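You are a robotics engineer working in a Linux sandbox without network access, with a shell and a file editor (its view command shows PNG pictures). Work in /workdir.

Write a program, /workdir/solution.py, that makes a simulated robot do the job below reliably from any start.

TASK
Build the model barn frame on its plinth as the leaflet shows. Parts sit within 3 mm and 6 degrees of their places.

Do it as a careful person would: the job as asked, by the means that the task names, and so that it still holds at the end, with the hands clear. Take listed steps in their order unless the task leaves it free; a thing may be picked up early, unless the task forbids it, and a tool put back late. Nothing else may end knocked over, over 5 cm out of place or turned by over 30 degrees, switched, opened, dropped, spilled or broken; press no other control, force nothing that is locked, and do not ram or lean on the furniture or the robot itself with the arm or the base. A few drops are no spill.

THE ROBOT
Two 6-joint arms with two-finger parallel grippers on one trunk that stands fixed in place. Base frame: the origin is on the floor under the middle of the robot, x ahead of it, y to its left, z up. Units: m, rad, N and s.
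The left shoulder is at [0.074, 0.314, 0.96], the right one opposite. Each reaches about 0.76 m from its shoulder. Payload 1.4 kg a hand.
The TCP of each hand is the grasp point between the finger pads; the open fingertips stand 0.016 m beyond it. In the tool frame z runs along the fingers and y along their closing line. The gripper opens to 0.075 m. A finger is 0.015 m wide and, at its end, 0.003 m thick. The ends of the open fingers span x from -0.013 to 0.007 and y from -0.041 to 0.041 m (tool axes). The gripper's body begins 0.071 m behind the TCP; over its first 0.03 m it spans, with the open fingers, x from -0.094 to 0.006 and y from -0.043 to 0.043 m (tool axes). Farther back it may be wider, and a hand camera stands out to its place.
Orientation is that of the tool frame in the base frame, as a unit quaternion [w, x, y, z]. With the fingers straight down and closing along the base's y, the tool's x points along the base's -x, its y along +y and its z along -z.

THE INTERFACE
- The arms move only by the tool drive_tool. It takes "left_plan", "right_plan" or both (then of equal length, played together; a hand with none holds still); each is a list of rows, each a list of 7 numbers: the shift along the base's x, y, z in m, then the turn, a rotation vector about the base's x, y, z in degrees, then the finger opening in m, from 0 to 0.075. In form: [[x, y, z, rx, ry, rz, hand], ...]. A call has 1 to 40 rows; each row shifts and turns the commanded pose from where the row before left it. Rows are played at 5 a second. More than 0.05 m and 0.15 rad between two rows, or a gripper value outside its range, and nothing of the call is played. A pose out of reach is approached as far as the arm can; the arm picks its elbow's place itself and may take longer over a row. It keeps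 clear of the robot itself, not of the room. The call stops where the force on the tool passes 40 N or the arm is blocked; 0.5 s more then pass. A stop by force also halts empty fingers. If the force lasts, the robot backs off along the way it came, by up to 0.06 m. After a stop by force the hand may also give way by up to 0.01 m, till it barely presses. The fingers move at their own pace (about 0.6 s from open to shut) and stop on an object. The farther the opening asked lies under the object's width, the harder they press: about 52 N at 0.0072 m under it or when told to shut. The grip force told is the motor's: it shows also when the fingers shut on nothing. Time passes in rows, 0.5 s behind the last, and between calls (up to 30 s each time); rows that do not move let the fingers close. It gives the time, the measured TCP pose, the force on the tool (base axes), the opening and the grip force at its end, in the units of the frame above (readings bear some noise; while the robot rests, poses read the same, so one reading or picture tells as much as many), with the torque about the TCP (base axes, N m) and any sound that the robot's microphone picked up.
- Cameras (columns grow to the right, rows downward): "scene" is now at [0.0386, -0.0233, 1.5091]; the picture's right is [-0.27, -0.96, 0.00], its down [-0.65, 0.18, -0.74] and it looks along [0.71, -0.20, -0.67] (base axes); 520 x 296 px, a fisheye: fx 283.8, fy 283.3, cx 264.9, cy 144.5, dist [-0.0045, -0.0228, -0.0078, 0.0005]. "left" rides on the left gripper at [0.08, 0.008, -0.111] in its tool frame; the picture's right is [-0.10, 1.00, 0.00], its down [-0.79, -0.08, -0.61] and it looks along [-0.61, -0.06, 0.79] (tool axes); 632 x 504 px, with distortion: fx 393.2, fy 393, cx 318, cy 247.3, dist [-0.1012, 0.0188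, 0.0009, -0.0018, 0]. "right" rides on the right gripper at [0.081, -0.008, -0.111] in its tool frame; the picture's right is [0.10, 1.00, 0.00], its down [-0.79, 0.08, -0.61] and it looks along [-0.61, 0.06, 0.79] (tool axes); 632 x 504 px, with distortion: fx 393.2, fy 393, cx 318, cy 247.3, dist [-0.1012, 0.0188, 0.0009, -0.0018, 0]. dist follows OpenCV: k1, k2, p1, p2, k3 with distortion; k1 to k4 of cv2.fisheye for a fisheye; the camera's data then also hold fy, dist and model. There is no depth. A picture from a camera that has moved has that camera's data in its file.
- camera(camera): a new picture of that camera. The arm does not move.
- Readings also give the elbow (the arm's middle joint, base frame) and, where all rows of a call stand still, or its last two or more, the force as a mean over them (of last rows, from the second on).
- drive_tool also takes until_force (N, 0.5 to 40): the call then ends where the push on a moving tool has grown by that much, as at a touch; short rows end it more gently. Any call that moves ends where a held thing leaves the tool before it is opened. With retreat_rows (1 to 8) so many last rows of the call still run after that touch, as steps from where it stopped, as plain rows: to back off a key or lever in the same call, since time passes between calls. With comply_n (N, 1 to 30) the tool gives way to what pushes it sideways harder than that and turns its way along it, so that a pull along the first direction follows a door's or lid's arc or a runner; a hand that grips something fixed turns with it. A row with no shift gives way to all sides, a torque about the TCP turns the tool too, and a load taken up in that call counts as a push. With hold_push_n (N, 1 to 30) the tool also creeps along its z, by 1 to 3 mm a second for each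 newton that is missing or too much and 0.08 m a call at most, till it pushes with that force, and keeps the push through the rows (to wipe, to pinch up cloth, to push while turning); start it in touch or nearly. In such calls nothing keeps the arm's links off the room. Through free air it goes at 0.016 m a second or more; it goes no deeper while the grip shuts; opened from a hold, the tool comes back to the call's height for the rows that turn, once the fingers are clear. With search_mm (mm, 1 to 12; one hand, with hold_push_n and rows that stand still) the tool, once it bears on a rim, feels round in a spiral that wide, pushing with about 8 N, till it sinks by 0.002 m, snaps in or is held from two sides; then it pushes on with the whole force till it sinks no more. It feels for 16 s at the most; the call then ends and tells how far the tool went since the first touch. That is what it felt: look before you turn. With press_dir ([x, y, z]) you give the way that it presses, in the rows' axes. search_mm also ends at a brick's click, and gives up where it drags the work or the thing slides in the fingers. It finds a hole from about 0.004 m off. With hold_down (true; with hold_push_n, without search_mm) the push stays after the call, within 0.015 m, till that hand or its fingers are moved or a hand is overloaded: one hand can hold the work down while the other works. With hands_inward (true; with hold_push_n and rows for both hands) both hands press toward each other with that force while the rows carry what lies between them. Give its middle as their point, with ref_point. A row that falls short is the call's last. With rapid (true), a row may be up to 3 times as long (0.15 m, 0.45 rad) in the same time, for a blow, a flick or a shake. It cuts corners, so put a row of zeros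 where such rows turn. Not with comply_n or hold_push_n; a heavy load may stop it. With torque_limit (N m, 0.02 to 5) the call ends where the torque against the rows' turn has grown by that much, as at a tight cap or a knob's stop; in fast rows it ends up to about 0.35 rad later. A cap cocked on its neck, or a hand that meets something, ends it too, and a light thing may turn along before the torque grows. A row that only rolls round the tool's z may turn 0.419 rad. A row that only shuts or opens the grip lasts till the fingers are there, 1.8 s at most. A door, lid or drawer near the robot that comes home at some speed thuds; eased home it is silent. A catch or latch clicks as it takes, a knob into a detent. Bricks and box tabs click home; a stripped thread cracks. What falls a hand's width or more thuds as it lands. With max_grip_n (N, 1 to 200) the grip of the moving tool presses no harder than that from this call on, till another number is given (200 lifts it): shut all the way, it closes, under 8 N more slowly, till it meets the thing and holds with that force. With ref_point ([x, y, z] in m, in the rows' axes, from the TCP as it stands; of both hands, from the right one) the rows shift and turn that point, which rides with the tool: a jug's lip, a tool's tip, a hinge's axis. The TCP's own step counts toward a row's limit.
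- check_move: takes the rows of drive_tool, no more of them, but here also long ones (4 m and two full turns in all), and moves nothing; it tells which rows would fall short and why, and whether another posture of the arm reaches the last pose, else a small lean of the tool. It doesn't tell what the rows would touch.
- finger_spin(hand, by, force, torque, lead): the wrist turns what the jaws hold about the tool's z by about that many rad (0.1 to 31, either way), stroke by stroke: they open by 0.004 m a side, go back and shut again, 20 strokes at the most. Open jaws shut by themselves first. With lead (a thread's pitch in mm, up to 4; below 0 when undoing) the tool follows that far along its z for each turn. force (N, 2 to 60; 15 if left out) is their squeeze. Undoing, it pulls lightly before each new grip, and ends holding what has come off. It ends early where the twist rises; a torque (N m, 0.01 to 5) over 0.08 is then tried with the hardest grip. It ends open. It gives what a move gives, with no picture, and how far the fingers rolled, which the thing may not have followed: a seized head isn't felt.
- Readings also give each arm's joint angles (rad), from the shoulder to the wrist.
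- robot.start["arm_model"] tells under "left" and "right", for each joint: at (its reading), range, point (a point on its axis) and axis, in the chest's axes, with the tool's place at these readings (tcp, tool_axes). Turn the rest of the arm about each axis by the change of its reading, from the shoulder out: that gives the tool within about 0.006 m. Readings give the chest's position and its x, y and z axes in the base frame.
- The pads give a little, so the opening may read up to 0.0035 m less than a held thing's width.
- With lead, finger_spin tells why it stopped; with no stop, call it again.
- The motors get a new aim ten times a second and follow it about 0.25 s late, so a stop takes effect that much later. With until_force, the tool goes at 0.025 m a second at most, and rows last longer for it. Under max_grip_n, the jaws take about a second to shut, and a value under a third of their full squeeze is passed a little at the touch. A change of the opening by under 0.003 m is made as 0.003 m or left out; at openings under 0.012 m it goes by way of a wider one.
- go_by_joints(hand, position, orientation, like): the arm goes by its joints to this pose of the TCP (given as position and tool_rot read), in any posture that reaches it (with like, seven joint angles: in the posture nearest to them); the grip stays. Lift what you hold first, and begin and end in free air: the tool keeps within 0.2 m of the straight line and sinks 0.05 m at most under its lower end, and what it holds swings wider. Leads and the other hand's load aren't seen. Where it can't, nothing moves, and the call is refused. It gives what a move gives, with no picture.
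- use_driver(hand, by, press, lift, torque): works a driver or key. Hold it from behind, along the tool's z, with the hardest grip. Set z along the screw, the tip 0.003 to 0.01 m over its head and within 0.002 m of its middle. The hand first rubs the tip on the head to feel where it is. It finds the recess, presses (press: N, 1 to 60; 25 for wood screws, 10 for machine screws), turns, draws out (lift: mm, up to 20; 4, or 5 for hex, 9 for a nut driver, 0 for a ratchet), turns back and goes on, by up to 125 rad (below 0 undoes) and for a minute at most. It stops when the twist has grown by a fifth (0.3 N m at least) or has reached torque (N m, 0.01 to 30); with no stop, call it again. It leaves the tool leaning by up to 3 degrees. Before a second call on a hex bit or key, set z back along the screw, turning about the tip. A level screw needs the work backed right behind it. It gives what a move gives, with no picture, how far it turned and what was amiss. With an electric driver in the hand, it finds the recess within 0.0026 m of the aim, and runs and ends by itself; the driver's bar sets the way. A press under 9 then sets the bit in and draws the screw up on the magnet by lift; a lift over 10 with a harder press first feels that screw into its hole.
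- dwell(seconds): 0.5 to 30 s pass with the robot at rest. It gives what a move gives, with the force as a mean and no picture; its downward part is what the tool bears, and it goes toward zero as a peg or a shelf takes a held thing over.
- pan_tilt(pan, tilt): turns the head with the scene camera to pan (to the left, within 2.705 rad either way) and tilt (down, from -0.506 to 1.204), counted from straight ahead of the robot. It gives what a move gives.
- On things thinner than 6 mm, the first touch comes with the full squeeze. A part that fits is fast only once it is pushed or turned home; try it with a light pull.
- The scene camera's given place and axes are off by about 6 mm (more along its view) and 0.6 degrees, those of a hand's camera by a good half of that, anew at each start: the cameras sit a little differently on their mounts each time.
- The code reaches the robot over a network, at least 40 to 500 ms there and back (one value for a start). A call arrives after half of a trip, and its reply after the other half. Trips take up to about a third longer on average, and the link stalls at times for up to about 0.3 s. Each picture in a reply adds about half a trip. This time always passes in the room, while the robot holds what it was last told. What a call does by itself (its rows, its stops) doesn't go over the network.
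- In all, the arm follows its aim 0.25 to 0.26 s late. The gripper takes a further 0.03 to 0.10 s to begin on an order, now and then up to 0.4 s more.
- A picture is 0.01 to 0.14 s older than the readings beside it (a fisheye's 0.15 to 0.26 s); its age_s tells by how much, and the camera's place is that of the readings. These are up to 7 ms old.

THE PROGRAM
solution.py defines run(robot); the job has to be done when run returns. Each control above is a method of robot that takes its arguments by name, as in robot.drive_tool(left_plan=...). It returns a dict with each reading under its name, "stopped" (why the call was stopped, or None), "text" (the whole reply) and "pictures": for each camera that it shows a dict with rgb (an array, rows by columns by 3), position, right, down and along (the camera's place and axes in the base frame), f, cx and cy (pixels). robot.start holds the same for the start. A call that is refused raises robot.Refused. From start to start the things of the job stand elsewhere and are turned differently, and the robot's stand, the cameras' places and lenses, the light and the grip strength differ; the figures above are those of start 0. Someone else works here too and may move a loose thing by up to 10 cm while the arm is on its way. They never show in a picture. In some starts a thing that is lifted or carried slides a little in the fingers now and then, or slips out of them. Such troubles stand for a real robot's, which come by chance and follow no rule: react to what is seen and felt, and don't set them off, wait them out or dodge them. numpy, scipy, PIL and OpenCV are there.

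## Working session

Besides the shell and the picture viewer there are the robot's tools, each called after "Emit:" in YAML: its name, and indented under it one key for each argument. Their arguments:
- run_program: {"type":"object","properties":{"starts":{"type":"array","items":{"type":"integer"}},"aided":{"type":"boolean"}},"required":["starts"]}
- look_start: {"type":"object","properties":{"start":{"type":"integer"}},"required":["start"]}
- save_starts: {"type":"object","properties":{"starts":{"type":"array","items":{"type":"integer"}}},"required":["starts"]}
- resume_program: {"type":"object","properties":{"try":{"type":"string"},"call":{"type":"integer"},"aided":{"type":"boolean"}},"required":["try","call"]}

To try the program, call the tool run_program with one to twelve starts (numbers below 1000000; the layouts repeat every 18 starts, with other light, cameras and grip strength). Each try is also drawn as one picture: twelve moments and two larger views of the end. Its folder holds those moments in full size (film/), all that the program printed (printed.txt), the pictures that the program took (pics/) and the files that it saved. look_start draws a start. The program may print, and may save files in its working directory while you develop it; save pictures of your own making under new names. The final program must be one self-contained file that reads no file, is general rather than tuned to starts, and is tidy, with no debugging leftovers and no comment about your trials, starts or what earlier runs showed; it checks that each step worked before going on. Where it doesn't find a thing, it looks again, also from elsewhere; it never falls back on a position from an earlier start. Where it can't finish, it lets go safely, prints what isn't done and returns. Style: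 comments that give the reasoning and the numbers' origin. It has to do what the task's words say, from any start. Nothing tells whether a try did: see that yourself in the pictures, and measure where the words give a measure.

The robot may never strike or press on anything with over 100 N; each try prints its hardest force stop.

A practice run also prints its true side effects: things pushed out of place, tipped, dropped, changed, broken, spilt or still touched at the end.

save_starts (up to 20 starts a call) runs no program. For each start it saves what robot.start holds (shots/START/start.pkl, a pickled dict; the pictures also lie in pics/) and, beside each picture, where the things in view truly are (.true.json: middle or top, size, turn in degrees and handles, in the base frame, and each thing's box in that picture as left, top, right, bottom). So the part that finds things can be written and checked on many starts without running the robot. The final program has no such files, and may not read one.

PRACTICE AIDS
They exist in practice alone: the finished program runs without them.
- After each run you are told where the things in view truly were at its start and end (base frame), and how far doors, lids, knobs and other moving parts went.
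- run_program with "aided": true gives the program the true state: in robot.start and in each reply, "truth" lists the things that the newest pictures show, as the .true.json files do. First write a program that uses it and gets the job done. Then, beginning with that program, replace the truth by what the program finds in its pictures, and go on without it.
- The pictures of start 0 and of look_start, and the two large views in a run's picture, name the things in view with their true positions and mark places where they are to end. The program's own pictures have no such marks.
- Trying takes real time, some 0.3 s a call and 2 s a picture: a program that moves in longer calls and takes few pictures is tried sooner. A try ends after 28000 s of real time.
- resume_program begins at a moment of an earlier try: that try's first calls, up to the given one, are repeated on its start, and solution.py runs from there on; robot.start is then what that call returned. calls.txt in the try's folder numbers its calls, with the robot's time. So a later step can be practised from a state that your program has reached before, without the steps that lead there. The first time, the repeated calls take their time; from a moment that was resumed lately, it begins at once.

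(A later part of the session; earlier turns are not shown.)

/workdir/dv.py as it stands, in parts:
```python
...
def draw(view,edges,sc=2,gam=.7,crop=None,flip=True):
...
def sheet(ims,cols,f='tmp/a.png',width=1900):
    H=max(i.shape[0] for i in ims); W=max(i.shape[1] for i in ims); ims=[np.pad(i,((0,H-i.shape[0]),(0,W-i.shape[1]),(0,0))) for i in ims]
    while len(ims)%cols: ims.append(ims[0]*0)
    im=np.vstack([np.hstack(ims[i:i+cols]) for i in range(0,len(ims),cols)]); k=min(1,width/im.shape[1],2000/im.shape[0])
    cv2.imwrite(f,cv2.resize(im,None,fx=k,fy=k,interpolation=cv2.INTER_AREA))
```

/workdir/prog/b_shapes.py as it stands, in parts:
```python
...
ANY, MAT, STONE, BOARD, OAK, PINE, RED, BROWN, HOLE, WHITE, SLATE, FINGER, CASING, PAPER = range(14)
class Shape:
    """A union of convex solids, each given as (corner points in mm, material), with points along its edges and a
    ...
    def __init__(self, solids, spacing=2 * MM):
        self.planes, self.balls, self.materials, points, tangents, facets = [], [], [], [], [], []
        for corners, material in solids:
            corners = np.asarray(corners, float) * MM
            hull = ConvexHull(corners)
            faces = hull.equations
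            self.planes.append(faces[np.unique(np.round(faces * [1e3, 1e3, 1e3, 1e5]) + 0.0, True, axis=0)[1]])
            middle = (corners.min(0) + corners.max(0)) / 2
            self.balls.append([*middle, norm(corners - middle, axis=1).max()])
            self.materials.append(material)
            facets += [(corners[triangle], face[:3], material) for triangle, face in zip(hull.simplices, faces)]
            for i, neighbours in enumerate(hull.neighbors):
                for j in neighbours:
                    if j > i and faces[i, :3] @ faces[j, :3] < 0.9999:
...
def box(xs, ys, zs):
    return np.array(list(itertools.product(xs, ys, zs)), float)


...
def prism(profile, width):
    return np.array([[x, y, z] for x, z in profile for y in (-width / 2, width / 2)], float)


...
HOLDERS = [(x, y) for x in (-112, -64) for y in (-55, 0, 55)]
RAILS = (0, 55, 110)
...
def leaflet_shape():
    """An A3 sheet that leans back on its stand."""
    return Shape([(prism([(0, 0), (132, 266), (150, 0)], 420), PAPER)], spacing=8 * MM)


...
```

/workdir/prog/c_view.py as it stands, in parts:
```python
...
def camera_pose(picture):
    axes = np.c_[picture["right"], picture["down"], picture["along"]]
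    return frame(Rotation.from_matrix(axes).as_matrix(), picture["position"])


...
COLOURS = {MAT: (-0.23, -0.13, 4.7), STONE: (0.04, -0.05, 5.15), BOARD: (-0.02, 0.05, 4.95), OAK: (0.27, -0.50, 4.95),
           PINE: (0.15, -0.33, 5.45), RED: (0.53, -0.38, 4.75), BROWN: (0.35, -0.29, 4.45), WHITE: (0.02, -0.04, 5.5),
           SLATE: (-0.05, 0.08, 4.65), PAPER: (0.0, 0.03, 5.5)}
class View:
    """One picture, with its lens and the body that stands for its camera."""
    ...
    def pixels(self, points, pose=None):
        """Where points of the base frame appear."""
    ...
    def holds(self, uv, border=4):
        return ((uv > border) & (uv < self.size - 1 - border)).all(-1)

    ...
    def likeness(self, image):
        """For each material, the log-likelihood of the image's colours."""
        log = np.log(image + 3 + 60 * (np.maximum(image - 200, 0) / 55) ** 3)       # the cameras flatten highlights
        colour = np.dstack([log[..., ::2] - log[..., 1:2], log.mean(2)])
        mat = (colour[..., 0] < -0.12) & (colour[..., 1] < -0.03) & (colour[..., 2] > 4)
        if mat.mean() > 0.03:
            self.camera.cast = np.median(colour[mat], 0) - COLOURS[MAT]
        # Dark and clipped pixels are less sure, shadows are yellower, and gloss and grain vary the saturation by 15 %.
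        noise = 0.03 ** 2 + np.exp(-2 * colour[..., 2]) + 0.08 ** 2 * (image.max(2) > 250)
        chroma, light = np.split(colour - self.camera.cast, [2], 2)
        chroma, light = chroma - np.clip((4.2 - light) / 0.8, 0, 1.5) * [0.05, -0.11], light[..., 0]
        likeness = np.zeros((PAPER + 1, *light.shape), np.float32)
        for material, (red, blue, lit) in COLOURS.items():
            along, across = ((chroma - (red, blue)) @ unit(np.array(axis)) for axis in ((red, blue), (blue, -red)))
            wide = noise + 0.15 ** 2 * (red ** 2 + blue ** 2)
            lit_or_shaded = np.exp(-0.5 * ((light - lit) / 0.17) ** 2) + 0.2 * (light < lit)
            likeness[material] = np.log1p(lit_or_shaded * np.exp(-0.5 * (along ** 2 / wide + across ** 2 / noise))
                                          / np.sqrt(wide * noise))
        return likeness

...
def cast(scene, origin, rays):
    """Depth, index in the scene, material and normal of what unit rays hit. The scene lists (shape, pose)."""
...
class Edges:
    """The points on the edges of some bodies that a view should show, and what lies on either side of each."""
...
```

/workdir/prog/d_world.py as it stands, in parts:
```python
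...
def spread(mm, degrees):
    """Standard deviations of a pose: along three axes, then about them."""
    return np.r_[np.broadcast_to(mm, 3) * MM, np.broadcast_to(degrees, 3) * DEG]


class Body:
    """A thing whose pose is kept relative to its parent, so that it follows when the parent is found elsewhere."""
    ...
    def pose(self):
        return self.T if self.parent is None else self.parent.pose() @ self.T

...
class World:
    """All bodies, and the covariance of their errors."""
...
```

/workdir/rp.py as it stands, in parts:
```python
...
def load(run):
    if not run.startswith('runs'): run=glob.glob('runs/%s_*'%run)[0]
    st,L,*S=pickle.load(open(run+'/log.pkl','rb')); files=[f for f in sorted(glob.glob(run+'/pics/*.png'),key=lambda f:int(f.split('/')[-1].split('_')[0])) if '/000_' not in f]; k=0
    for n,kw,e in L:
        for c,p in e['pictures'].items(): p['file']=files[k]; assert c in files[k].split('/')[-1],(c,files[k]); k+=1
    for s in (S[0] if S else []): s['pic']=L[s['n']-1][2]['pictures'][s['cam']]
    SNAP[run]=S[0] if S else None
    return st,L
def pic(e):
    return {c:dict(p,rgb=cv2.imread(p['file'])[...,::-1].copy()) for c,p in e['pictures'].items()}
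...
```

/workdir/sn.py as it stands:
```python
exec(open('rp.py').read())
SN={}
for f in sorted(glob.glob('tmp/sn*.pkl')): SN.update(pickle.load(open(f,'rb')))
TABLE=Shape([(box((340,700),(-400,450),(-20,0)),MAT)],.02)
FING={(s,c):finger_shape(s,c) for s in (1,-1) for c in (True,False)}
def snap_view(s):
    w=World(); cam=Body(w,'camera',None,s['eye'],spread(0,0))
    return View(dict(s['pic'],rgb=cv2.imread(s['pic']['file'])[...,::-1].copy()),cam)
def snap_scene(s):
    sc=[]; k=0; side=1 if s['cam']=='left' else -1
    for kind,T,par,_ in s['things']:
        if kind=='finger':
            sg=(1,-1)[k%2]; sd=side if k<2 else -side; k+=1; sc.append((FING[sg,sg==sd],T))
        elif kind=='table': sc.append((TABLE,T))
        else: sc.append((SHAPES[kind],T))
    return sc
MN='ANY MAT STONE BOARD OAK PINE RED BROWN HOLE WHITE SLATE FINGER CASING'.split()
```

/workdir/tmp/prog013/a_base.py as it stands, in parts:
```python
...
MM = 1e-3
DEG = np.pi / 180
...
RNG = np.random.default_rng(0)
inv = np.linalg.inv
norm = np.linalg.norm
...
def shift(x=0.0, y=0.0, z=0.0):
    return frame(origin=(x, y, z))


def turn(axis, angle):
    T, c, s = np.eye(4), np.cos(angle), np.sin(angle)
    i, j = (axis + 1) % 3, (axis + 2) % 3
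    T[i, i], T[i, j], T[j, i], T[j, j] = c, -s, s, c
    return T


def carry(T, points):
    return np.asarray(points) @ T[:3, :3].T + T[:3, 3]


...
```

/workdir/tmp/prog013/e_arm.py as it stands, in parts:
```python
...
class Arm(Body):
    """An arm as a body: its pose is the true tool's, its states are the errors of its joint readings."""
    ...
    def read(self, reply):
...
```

View /workdir/tmp/a.png

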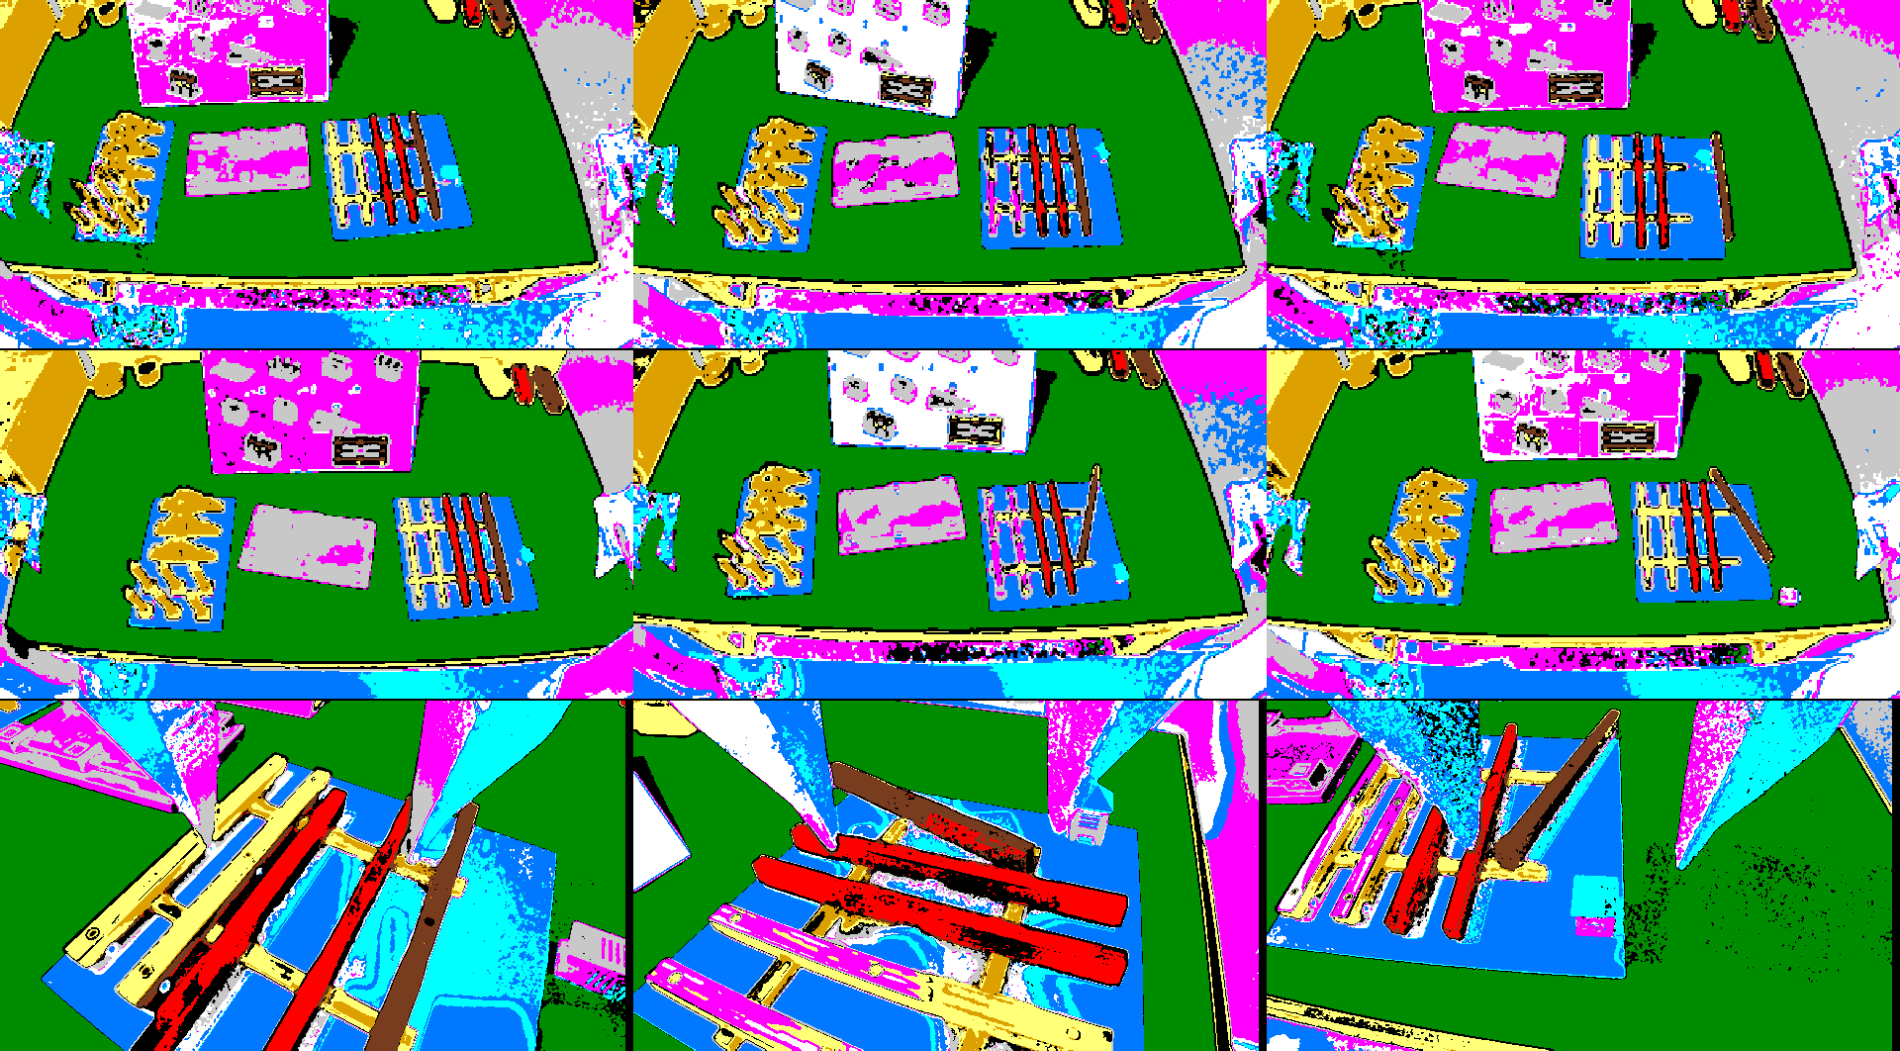

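```bash
cd /workdir; python3 - <<'E'
p='prog/c_view.py'; s=open(p).read()
s=s.replace('''        noise = 0.03 ** 2 + np.exp(-2 * colour[..., 2]) + 0.08 ** 2 * (image.max(2) > 250)
''','''        noise = 0.03 ** 2 + np.exp(-2 * colour[..., 2]) + 0.08 ** 2 * (image.max(2) > 250)
        fading = np.where(image[..., 1] > 235, 0.5, 0.15)
''')
s=s.replace("wide = noise + 0.15 ** 2 * (red","wide = noise + fading ** 2 * (red")
open(p,'w').write(s)
E
cat > prog/d_xfind.py <<'E'


# ---------------------------------------------------------------------------------------------------- finding

class Clues:
    """How much better each material would explain the pixels of a view than the known scene does. All is kept in the
    table's frame, which stays valid when the table is later found a little elsewhere."""

    def __init__(self, view, table, scene):
        self.view, self.step = view, 1 if view.fisheye else 2
        size, eye = view.size // self.step, view.camera.pose()
        rays = view.rays((np.dstack(np.indices(size[::-1])[::-1]) + 0.5) * self.step - 0.5)
        depth, _, material, _ = cast([(body.shape, body.pose()) for body in scene], eye[:3, 3], rays)
        likeness = view.likeness(cv2.resize(view.image, size, interpolation=cv2.INTER_AREA)).reshape(PAPER + 1, -1)
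        known = np.isin(material, list(COLOURS)) & (material != PAPER)
        self.gain = np.clip((likeness - likeness[material, np.arange(len(rays))]) / 3, -1, 1) * known
        self.eye, self.rays, self.depth = inv(table.pose()) @ eye, rays @ table.pose()[:3, :3], depth

    def worth(self, skin, poses):
        """The area of the skin, at each of the poses, that the picture confirms less what it refutes, and the area
        in sight."""
        points = np.einsum("pij,nj->pni", poses[:, :3, :3], skin[:, :3], optimize=True) + poses[:, None, :3, 3]
        uv, toward = self.view.pixels(points, self.eye), self.eye[:3, 3] - points
        index = np.int32((uv.clip(0, self.view.size - 2) + 0.5) // self.step) @ [1, self.view.size[0] // self.step]
        reach = norm(toward, axis=2)
        facing = np.maximum(((toward @ poses[:, :3, :3]) * skin[:, 3:6]).sum(2), 0) / reach
        area = skin[:, 7] * facing * self.view.holds(uv, 0) * (reach < self.depth[index] + 2 * MM)
        return (area * self.gain[skin[:, 6].astype(int), index]).sum(1), area.sum(1)


class Relief:
    """The heights of the known things over the table, in cells of 3 mm."""

    def __init__(self, table, things):
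        self.heights = np.zeros((400, 700), np.float32)
        for body in things:
            T = inv(table.pose()) @ body.pose()
            for corners in body.shape.corners:
                corners, cover = carry(T, corners), np.zeros_like(self.heights)
                cv2.fillConvexPoly(cover, cv2.convexHull(self.cells(corners)[:, ::-1].copy()), corners[:, 2].max())
                self.heights = np.maximum(self.heights, cover)
        # Shrunk by a cell, so that a part that only touches a neighbour does not seem to lie on it.
        self.heights = cv2.erode(self.heights, np.ones((3, 3)))

    def cells(self, points):
        return np.int32(np.clip(points[..., :2] / (3 * MM) + [0, 350], 0, [399, 699]))

    def gaps(self, points, poses):
        """How far the points could sink together from each of the poses."""
        points = np.einsum("pij,nj->pni", poses[:, :3, :3], points, optimize=True) + poses[:, None, :3, 3]
        return (points[..., 2] - self.heights[tuple(np.moveaxis(self.cells(points), -1, 0))]).min(1)


# The ways in which a thing comes to rest on something flat, twins aside. The lantern lies on its eaves and a leg.
RESTS = {"post": [(X, 0), (X, 90)], "truss": [(X, 0), (X, 90)], "plate": [(X, 0), (X, 0), (X, 90)],
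         "purlin": [(X, 0), (X, 0), (X, 90), (X, 180)], "ridge": [(X, 0), (X, 0), (X, 90), (X, 180)],
         "lantern": [(X, 0), (X, 86.5), (Y, 86.5)]}


def find(family, clues, relief, upright=False, tilting=False):
    """Where a body, with what stands on it, explains the clues best: scores and poses on the table, best first.
    Poses are drawn so that they cover a telling pixel, and the better ones are improved by ever smaller changes."""
    body = family[0]
    skin = np.vstack([np.c_[carry(T, b.shape.skin[:, :3]), b.shape.skin[:, 3:6] @ T[:3, :3].T, b.shape.skin[:, 6:]]
                      for b in family for T in [inv(body.pose()) @ b.pose()]])
    area, count = skin[:, 7].sum(), 6000
    skin = skin[RNG.choice(len(skin), 600, p=skin[:, 7] / area)]
    rests = np.array([turn(axis, angle * DEG) for axis, angle in ([(X, 0)] if upright else RESTS[body.kind])])
    feet = body.shape.outline[RNG.permutation(len(body.shape.outline))[:120]]

    def score(poses, rest, points):
        part = skin[:points] * np.r_[np.ones(7), 0] + np.r_[np.zeros(7), 4 / points]
        gaps = relief.gaps(feet, poses)
        if not tilting:
            poses[:, 2, 3] -= gaps
        # Floating, sinking and leaning count against a pose, but clear pictures can outweigh that.
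        lean = norm(poses[:, 2, :3] - rest[:, 2, :3], axis=1)
        odd = np.minimum(np.abs(gaps) / 0.008, 1) + np.minimum(lean / 0.2, 1)
        return np.mean([clue.worth(part, poses)[0] for clue in clues], 0) - 0.05 * tilting * odd

    poses, rest = [], rests[RNG.integers(len(rests), size=count)]
    for clue, own in zip(clues, np.array_split(rest, len(clues))):
        odds = np.maximum(clue.gain[skin[:40, 6].astype(int)], 0).mean(0) ** 2 + 1e-9
        pixel = RNG.choice(len(odds), len(own), p=odds / odds.sum())
        T = np.tile(np.eye(4), (len(own), 1, 1))
        T[:, :3, :3] = Rotation.from_euler("z", RNG.uniform(0, 2 * np.pi, len(own))).as_matrix() @ own[:, :3, :3]
        spot = np.einsum("pij,pj->pi", T[:, :3, :3], skin[RNG.integers(len(skin), size=len(own)), :3])
        rise = spot[:, 2] - (T[:, 2, :3] @ feet.T).min(1)
        reach = clue.depth[pixel] + rise / np.minimum(clue.rays[pixel, 2], -0.2)
        T[:, :3, 3] = clue.eye[:3, 3] + reach[:, None] * clue.rays[pixel] - spot
        poses.append(T)
    poses = np.vstack(poses)
    scores = score(poses, rest, 80)
    size = body.shape.high - body.shape.low
    for keep, scale, points in ((200, 1, 80), (120, 0.7, 120), (80, 0.5, 160), (50, 0.3, 250), (30, 0.2, 400),
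                                (24, 0.12, 600), (16, 0.08, 600), (12, 0.05, 600), (12, 0.03, 600)):
        best = np.argsort(-scores)[:keep]
        poses, rest = np.repeat(poses[best], 16, 0), rest[best]
        steps = RNG.normal(size=(len(poses), 6)) * (RNG.random((len(poses), 6)) < 0.6) * scale
        steps[::16] = 0
        middle = poses[:, :3, :3] @ body.shape.middle + poses[:, :3, 3]
        middle += np.einsum("pij,pj->pi", poses[:, :3, :3], steps[:, :3] * (0.01 + 0.2 * size))
        poses[:, :3, :3] = Rotation.from_rotvec(steps[:, 3:] * [tilting, tilting, 1] * 0.35).as_matrix() @ poses[:, :3, :3]
        poses[:, :3, 3] = middle - poses[:, :3, :3] @ body.shape.middle
        scores = score(poses, np.repeat(rest, 16, 0), points).reshape(-1, 16)
        poses, scores = poses[scores.argmax(1) + 16 * np.arange(len(rest))], scores.max(1)
    order = np.argsort(-scores)
    return scores[order], poses[order]
E
python3 - <<'E'
p='/workdir/prog/b_shapes.py'; s=open(p).read()
s=s.replace('''        for corners, material in solids:
            corners = np.asarray(corners, float) * MM
            hull = ConvexHull(corners)
''','''        self.corners = [np.asarray(corners, float) * MM for corners, _ in solids]
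        for corners, (_, material) in zip(self.corners, solids):
            hull = ConvexHull(corners)
''')
open(p,'w').write(s)
E
cat > v7.py <<'E'
exec(open('sn.py').read())
def table_shape(view):
    like=view.likeness(view.image)
    mat=cv2.morphologyEx(np.uint8((like.argmax(0)==MAT)&(like[MAT]>2)),cv2.MORPH_OPEN,np.ones((5,5)))
    n,labels,stats,_=cv2.connectedComponentsWithStats(mat)
    v,u=np.nonzero(np.isin(labels,1+np.nonzero(stats[1:,4]>2000)[0]))
    rays=view.rays(np.c_[u,v]); eye=view.camera.pose()[:3,3]
    pts=(eye+rays*((.74-eye[2])/rays[:,2:]))[:,:2]
    rect=cv2.minAreaRect(np.float32(pts*1e3)); print('rect',np.round(rect[0]),np.round(rect[1]),round(rect[2],1))
    pts=cv2.approxPolyDP(cv2.convexHull(np.float32(pts[pts[:,0]<.8]*1e3)),4,True)[:,0]
    return Shape([([[x,y,z] for x,y in pts for z in (-20,0)],MAT)],.02)
ims=[]
for r in sys.argv[1:]:
    st,L=load('runs/'+r); e=[e for n,_,e in L if n=='camera' and 'scene' in e['pictures']][0]; p=pic(e)['scene']; t0=time.time()
    w=World(); v=View(p,Body(w,'camera',None,camera_pose(p),spread(0,0)))
    table=Body(w,'table',None,shift(z=.74),spread(0,0),table_shape(v)); things=[]
    Z0=spread(0,0); out=''
    def locate(kind,kids=(),upright=True):
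        global out
        b=Body(w,kind,table,np.eye(4),Z0); fam=[b]+[Body(w,k,b,T,Z0) for k,T in kids]
        sc,P=find(fam,[Clues(v,table,[table]+things)],Relief(table,things if kind in RESTS else []),upright)
        b.T=P[0]; out+=' %s %.2f'%(kind[:4],sc[0]); return fam
    things+=locate('leaflet')
    things+=locate('tray',[('plate',shift(0,y*MM,.017)) for y in (111,67)])[:1]
    things+=locate('plinth')
    things+=locate('rack',[('post',shift(x*MM,y*MM,.008)) for x,y in HOLDERS]+[('truss',shift(x*MM,0,.008)@turn(Z,np.pi/2)) for x in RAILS])
    for k in ('purlin','purlin','ridge','plate','plate'): things+=locate(k)
    things+=locate('lantern',upright=False)
    print(r,out,'%.1fs'%(time.time()-t0))
    ims.append(draw(v,Edges(v,things,[table]),3,crop=(90,0,440,230)))
sheet(ims,2)
E
python3 v7.py 013_start4 013_start14 013_start16 014_start8 014_start11 014_start15
```

```text
rect [659. 133.] [ 798. 1333.] 0.7
013_start4  leaf 0.37 tray 0.80 plin 0.32 rack 0.26 purl 0.71 purl 0.62 ridg 0.71 plat 0.81 plat 0.53 lant 0.79 4.8s
rect [645.  96.] [ 787. 1331.] 0.3
013_start14  leaf 0.36 tray 0.90 plin 1.31 rack 0.66 purl 0.65 purl 0.61 ridg 0.79 plat 0.45 plat 0.56 lant 0.81 4.8s
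rect [651. 159.] [ 794. 1336.] 0.2
013_start16  leaf 0.53 tray 1.02 plin 0.88 rack 0.62 purl 0.62 purl 0.39 ridg 0.70 plat 0.53 plat 0.61 lant 1.00 5.0s
rect [657. 101.] [ 799. 1348.] 0.4
014_start8  leaf 0.29 tray 0.50 plin 0.45 rack 0.67 purl 0.19 purl 0.09 ridg 0.42 plat 0.25 plat 0.27 lant 0.90 5.0s
rect [642.  68.] [1336.  787.] 90.0
014_start11  leaf 0.48 tray 0.85 plin 0.45 rack 0.53 purl 0.72 purl 0.70 ridg 0.93 plat 0.75 plat 0.73 lant 0.89 5.2s
rect [700.  40.] [ 783. 1336.] 0.4
014_start15  leaf 0.31 tray 0.56 plin 0.42 rack 0.67 purl 0.59 purl 0.48 ridg 0.69 plat 0.41 plat 0.38 lant 0.86 5.3s
```

View /workdir/tmp/a.png

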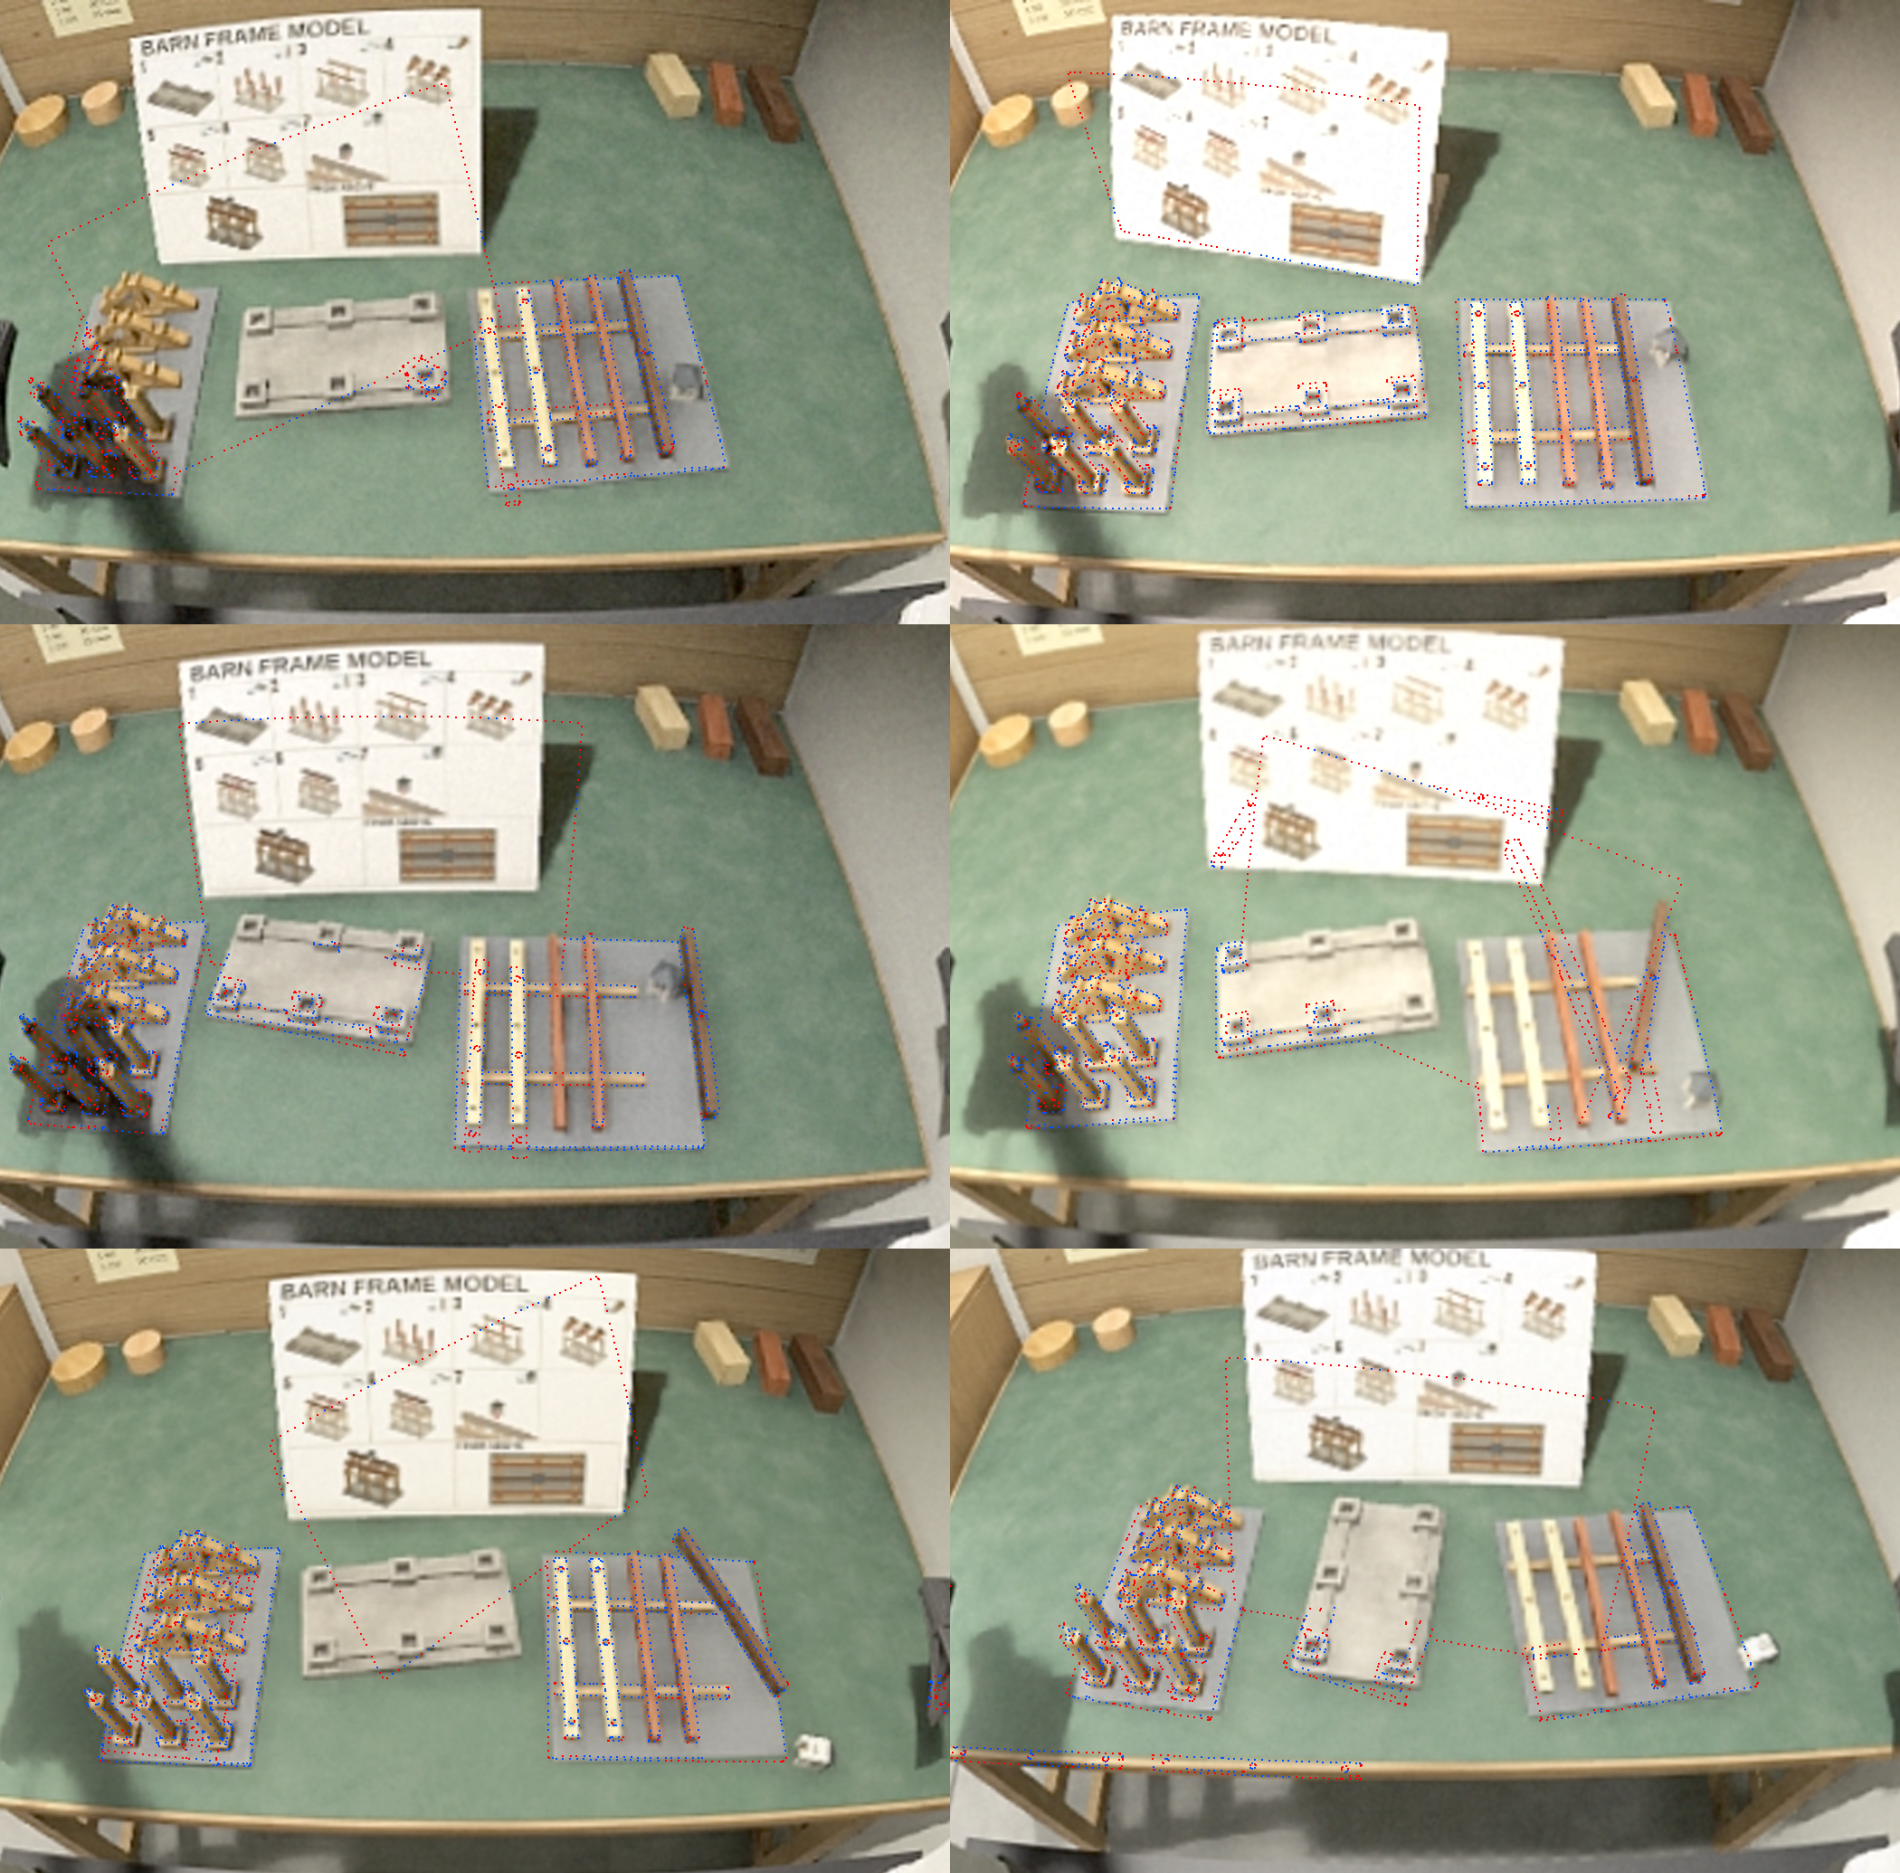

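```bash
cd /workdir; cat > v8.py <<'E'
exec(open('sn.py').read())
from scipy.optimize import least_squares
for r in sorted(glob.glob('runs/01[34]_*')):
    st,L=load(r); e=[e for n,_,e in L if n=='camera' and 'scene' in e['pictures']][0]; p=pic(e)['scene']
    w=World(); v=View(p,Body(w,'camera',None,camera_pose(p),spread(0,0)))
    m=np.uint8(v.image.min(2)>175); m[125:]=0
    n,lab,stats,_=cv2.connectedComponentsWithStats(m[:,100:400].copy()); k=1+stats[1:,4].argmax()
    if stats[k,1]==0: continue
    c=cv2.findContours(np.uint8(lab==k),cv2.RETR_EXTERNAL,cv2.CHAIN_APPROX_NONE)[0][0]
    q=cv2.approxPolyDP(cv2.convexHull(c),6,True)[:,0]+[100,0]
    if len(q)!=4: continue
    q=q[np.argsort(q[:,1])]; top=q[:2][np.argsort(q[:2,0])]; bot=q[2:][np.argsort(q[2:,0])]; q=np.vstack([bot,top])+np.array([[-.7,.7],[.7,.7],[-.7,-.7],[.7,-.7]])
    def f(x):
        T=shift(x[0],x[1],.74)@turn(Z,x[2]); P=np.array([[0,x[3]/2,0],[0,-x[3]/2,0],[x[4],x[3]/2,x[5]],[x[4],-x[3]/2,x[5]]])
        return (v.pixels(carry(T,P))-q).ravel()
    s=least_squares(f,[.7,0,0,.42,.13,.26]); tr=[t for t in e['truth'] if t['name']=='barn plinth'][0]
    print(r,np.round(s.x*[1e3,1e3,57.3,1e3,1e3,1e3]),np.round(np.abs(s.fun).max(),1),tr['centre'])
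E
python3 v8.py
```

```text
runs/013_start1 [601.  21.   0. 426. 154. 259.] 0.2 [0.419, 0.022, 0.755]
runs/013_start14 [649. 216. -12. 426. 154. 265.] 0.2 [0.471, 0.12, 0.755]
runs/013_start16 [634. 140.  -0. 430. 161. 259.] 0.4 [0.494, 0.166, 0.755]
runs/013_start17 [649. 114.  -5. 430. 160. 256.] 0.2 [0.453, 0.13, 0.755]
runs/013_start19 [598.  29.   0. 422. 156. 259.] 0.4 [0.419, 0.022, 0.755]
runs/013_start4 [654. 209.   0. 429. 153. 262.] 0.1 [0.481, 0.158, 0.755]
runs/013_start9 [621.  -9.  -2. 424. 148. 260.] 0.2 [0.477, 0.015, 0.755]
runs/014_start11 [637.  25.   1. 421. 151. 260.] 0.2 [0.487, 0.061, 0.755]
runs/014_start13 [657. 105.  -6. 421. 151. 259.] 0.1 [0.471, 0.072, 0.755]
runs/014_start8 [661.  68.  -4. 431. 156. 264.] 0.2 [0.474, 0.108, 0.755]
```

```bash
cd /workdir; python3 - <<'E'
p='/workdir/prog/b_shapes.py'; s=open(p).read()
s=s.replace('''"""An A3 sheet that leans back on its stand."""
    return Shape([(prism([(0, 0), (132, 266), (150, 0)], 420), PAPER)], spacing=8 * MM)''','''"""An A3 sheet that leans back by 30 degrees on its stand."""
    return Shape([(prism([(0, 0), (152, 260), (170, 0)], 425), PAPER)], spacing=8 * MM)''')
open(p,'w').write(s)
p='/workdir/prog/d_xfind.py'; s=open(p).read()
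s=s.replace('''        self.gain = np.clip((likeness - likeness[material, np.arange(len(rays))]) / 3, -1, 1) * known
''','''        # A material has to beat the expected one, and must not fall far behind the likeliest.
        rival = np.maximum(likeness[material, np.arange(len(rays))], likeness.max(0) - 3)
        self.gain = np.clip((likeness - rival) / 3, -1, 1) * known
''')
open(p,'w').write(s)
E
cat > v7.py <<'E'
exec(open('sn.py').read())
def mat_outline(view):
    like=view.likeness(view.image)
    mat=cv2.morphologyEx(np.uint8((like.argmax(0)==MAT)&(like[MAT]>2)),cv2.MORPH_OPEN,np.ones((5,5)))
    n,labels,stats,_=cv2.connectedComponentsWithStats(mat)
    v,u=np.nonzero(np.isin(labels,1+np.nonzero(stats[1:,4]>2000)[0]))
    rays=view.rays(np.c_[u,v]); eye=view.camera.pose()[:3,3]
    pts=(eye+rays*((.74-eye[2])/rays[:,2:]))[:,:2]*1e3
    return np.percentile(pts,[.1,99.9],axis=0)
ims=[]
NM={'barn plinth':'plinth','wall plate':'plate','roof purlin':'purlin','ridge beam':'ridge','roof lantern':'lantern','roof truss':'truss','barn post':'post'}
for r in sorted(glob.glob('runs/01[34]_*'))[int(sys.argv[1])::2]:
    st,L=load(r); e=[e for n,_,e in L if n=='camera' and 'scene' in e['pictures']][0]; p=pic(e)['scene']; t0=time.time()
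    w=World(); v=View(p,Body(w,'camera',None,camera_pose(p),spread(0,0)))
    rob=types.SimpleNamespace(start=st); arms=[Arm(w,rob,n) for n in ('left','right')]
    k=[i for i,l in enumerate(L) if l[0]=='pan_tilt'][0]
    for a in arms: a.read(L[k][2])
    (x0,y0),(x1,y1)=mat_outline(v)
    table=Body(w,'table',None,shift(z=.74),spread(0,0),Shape([(box((x0+5,2000),(y0+5,y1-5),(-20,0)),MAT)],.02)); things=[]
    Z0=spread(0,0); out='%d %d %d '%(x0,y0,y1); hands=[b for a in arms for b in (a,*a.fingers)]
    def locate(kind,kids=(),upright=True):
        global out
        b=Body(w,kind,table,np.eye(4),Z0); fam=[b]+[Body(w,k,b,T,Z0) for k,T in kids]
        sc,P=find(fam,[Clues(v,table,[table]+things+hands)],Relief(table,things if kind in RESTS else []),upright)
        b.T=P[0]; out+=' %s %.2f'%(kind[:4],sc[0])
        d=[norm(carry(b.pose(),b.shape.middle)-t['centre'])*1e3 for t in e['truth'] if NM.get(t['name'])==kind]
        if d: out+='/%d'%min(d)
        return fam
    things+=locate('leaflet')
    table.shape=Shape([(box((x0+5,760),(y0+5,y1-5),(-20,0)),MAT)],.02)
    things+=locate('tray',[('plate',shift(0,y*MM,.017)) for y in (111,67)])[:1]
    things+=locate('plinth')
    things+=locate('rack',[('post',shift(x*MM,y*MM,.008)) for x,y in HOLDERS]+[('truss',shift(x*MM,0,.008)@turn(Z,np.pi/2)) for x in RAILS])
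    for k in ('purlin','purlin','ridge','plate','plate'): things+=locate(k)
    things+=locate('lantern',upright=False)
    print(r[5:],out,'up %.1f'%things[-1].T[2,2],flush=True)
    ims.append(draw(v,Edges(v,things,[table]),2,crop=(90,0,440,230)))
sheet(ims,3,'tmp/a%s.png'%sys.argv[1])
E
python3 v7.py 0 > tmp/o0 & python3 v7.py 1; wait; cat tmp/o0
```

```text
013_start1 199 -674 644  leaf 0.88 tray 0.61 plin 1.37/1 rack 0.49 purl 0.74/4 purl 0.77/4 ridg 0.76/5 plat 0.33/6 plat 0.24/3 lant 0.37/318 up 0.1
013_start14 251 -566 758  leaf 1.01 tray 0.73 plin 1.26/4 rack 0.50 purl 0.67/3 purl 0.65/3 ridg 0.69/9 plat 0.44/8 plat 0.33/3 lant 0.48/377 up 0.1
013_start17 253 -557 762  leaf 0.86 tray 0.67 plin 1.34/13 rack 0.53 purl 0.65/9 purl 0.54/11 ridg 0.65/9 plat 0.76/10 plat 0.58/10 lant 0.29/1038 up 0.1
013_start19 200 -651 659  leaf 0.63 tray 0.61 plin 1.35/9 rack 0.45 purl 0.82/10 purl 0.77/10 ridg 0.81/11 plat 0.60/10 plat 0.51/20 lant 0.85/488 up 0.1
013_start3 329 -666 642  leaf 0.82 tray 0.54 plin 1.33/11 rack 0.48 purl 0.70/24 purl 0.69/20 ridg 0.63/19 plat 0.89/510 plat 0.80/313 lant 0.80/252 up 0.1
013_start9 243 -683 634  leaf 0.61 tray 0.57 plin 1.31/9 rack 0.55 purl 0.77/17 purl 0.77/15 ridg 0.81/18 plat 0.88/11 plat 1.03/13 lant 0.73/326 up 0.1
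014_start12 307 -654 657  leaf 0.79 tray 0.58 plin 1.30/16 rack 0.51 purl 0.66/12 purl 0.66/11 ridg 0.67/14 plat 0.82/14 plat 0.75/13 lant 0.41/19 up 0.1
014_start15 308 -622 698  leaf 0.97 tray 0.56 plin 1.25/11 rack 0.51 purl 0.78/19 purl 0.66/13 ridg 0.76/15 plat 0.60/12 plat 0.47/16 lant 0.73/494 up 0.1
014_start5 309 -668 662  leaf 0.88 tray 0.54 plin 1.24/16 rack 0.55 purl 0.76/16 purl 0.75/13 ridg 0.70/11 plat 0.87/7 plat 0.86/18 lant 0.77/667 up 0.1
014_start7 342 -656 648  leaf 0.86 tray 0.54 plin 1.26/9 rack 0.57 purl 0.69/12 purl 0.76/7 ridg 0.73/10 plat 0.98/7 plat 0.96/9 lant 0.58/10 up 0.1
013_start0 353 -570 758  leaf 0.91 tray 0.61 plin 1.37/13 rack 0.46 purl 0.54/14 purl 0.61/18 ridg 0.68/15 plat 0.42/374 plat 0.37/19 lant 0.34/888 up 1.0
013_start10 347 -657 632  leaf 0.69 tray 0.55 plin 1.27/4 rack 0.46 purl 0.70/7 purl 0.69/9 ridg 0.68/6 plat 0.79/5 plat 0.61/5 lant 0.68/577 up 0.1
013_start16 254 -507 822  leaf 0.62 tray 0.81 plin 1.36/14 rack 0.57 purl 0.66/10 purl 0.51/10 ridg 0.77/10 plat 0.88/10 plat 0.71/19 lant 0.64/592 up 0.1
013_start18 360 -583 755  leaf 0.80 tray 0.68 plin 1.31/16 rack 0.49 purl 0.65/17 purl 0.52/13 ridg 0.69/14 plat 0.73/17 plat 0.62/14 lant 0.31/409 up 0.1
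013_start21 353 -664 662  leaf 1.06 tray 0.55 plin 1.36/12 rack 0.47 purl 0.75/5 purl 0.72/8 ridg 0.66/12 plat 0.54/13 plat 0.62/12 lant 0.38/8 up 1.0
013_start4 259 -532 796  leaf 0.81 tray 0.68 plin 1.27/15 rack 0.53 purl 0.73/15 purl 0.71/13 ridg 0.79/22 plat 0.68/13 plat 0.81/16 lant 0.81/988 up 0.1
014_start11 248 -595 722  leaf 0.93 tray 0.68 plin 1.29/19 rack 0.57 purl 0.69/17 purl 0.71/16 ridg 0.89/17 plat 0.75/16 plat 0.70/16 lant 0.41/1034 up 0.1
014_start13 262 -617 697  leaf 0.89 tray 0.58 plin 1.27/14 rack 0.48 purl 0.75/13 purl 0.67/10 ridg 0.75/18 plat 0.18/429 plat 0.09/17 lant 0.64/15 up 0.1
014_start2 355 -571 747  leaf 0.53 tray 0.61 plin 1.17/11 rack 0.51 purl 0.63/10 purl 0.61/8 ridg 0.61/6 plat 0.92/2 plat 0.82/19 lant 0.66/5 up 0.1
014_start6 354 -733 598  leaf 0.95 tray 0.53 plin 1.33/8 rack 0.58 purl 0.74/17 purl 0.78/15 ridg 0.72/13 plat 0.83/9 plat 0.75/17 lant 0.56/13 up 0.1
014_start8 255 -572 767  leaf 0.98 tray 0.77 plin 1.32/17 rack 0.50 purl 0.69/12 purl 0.74/16 ridg 0.48/10 plat 0.45/11 plat 0.54/15 lant 0.47/367 up 0.1
```

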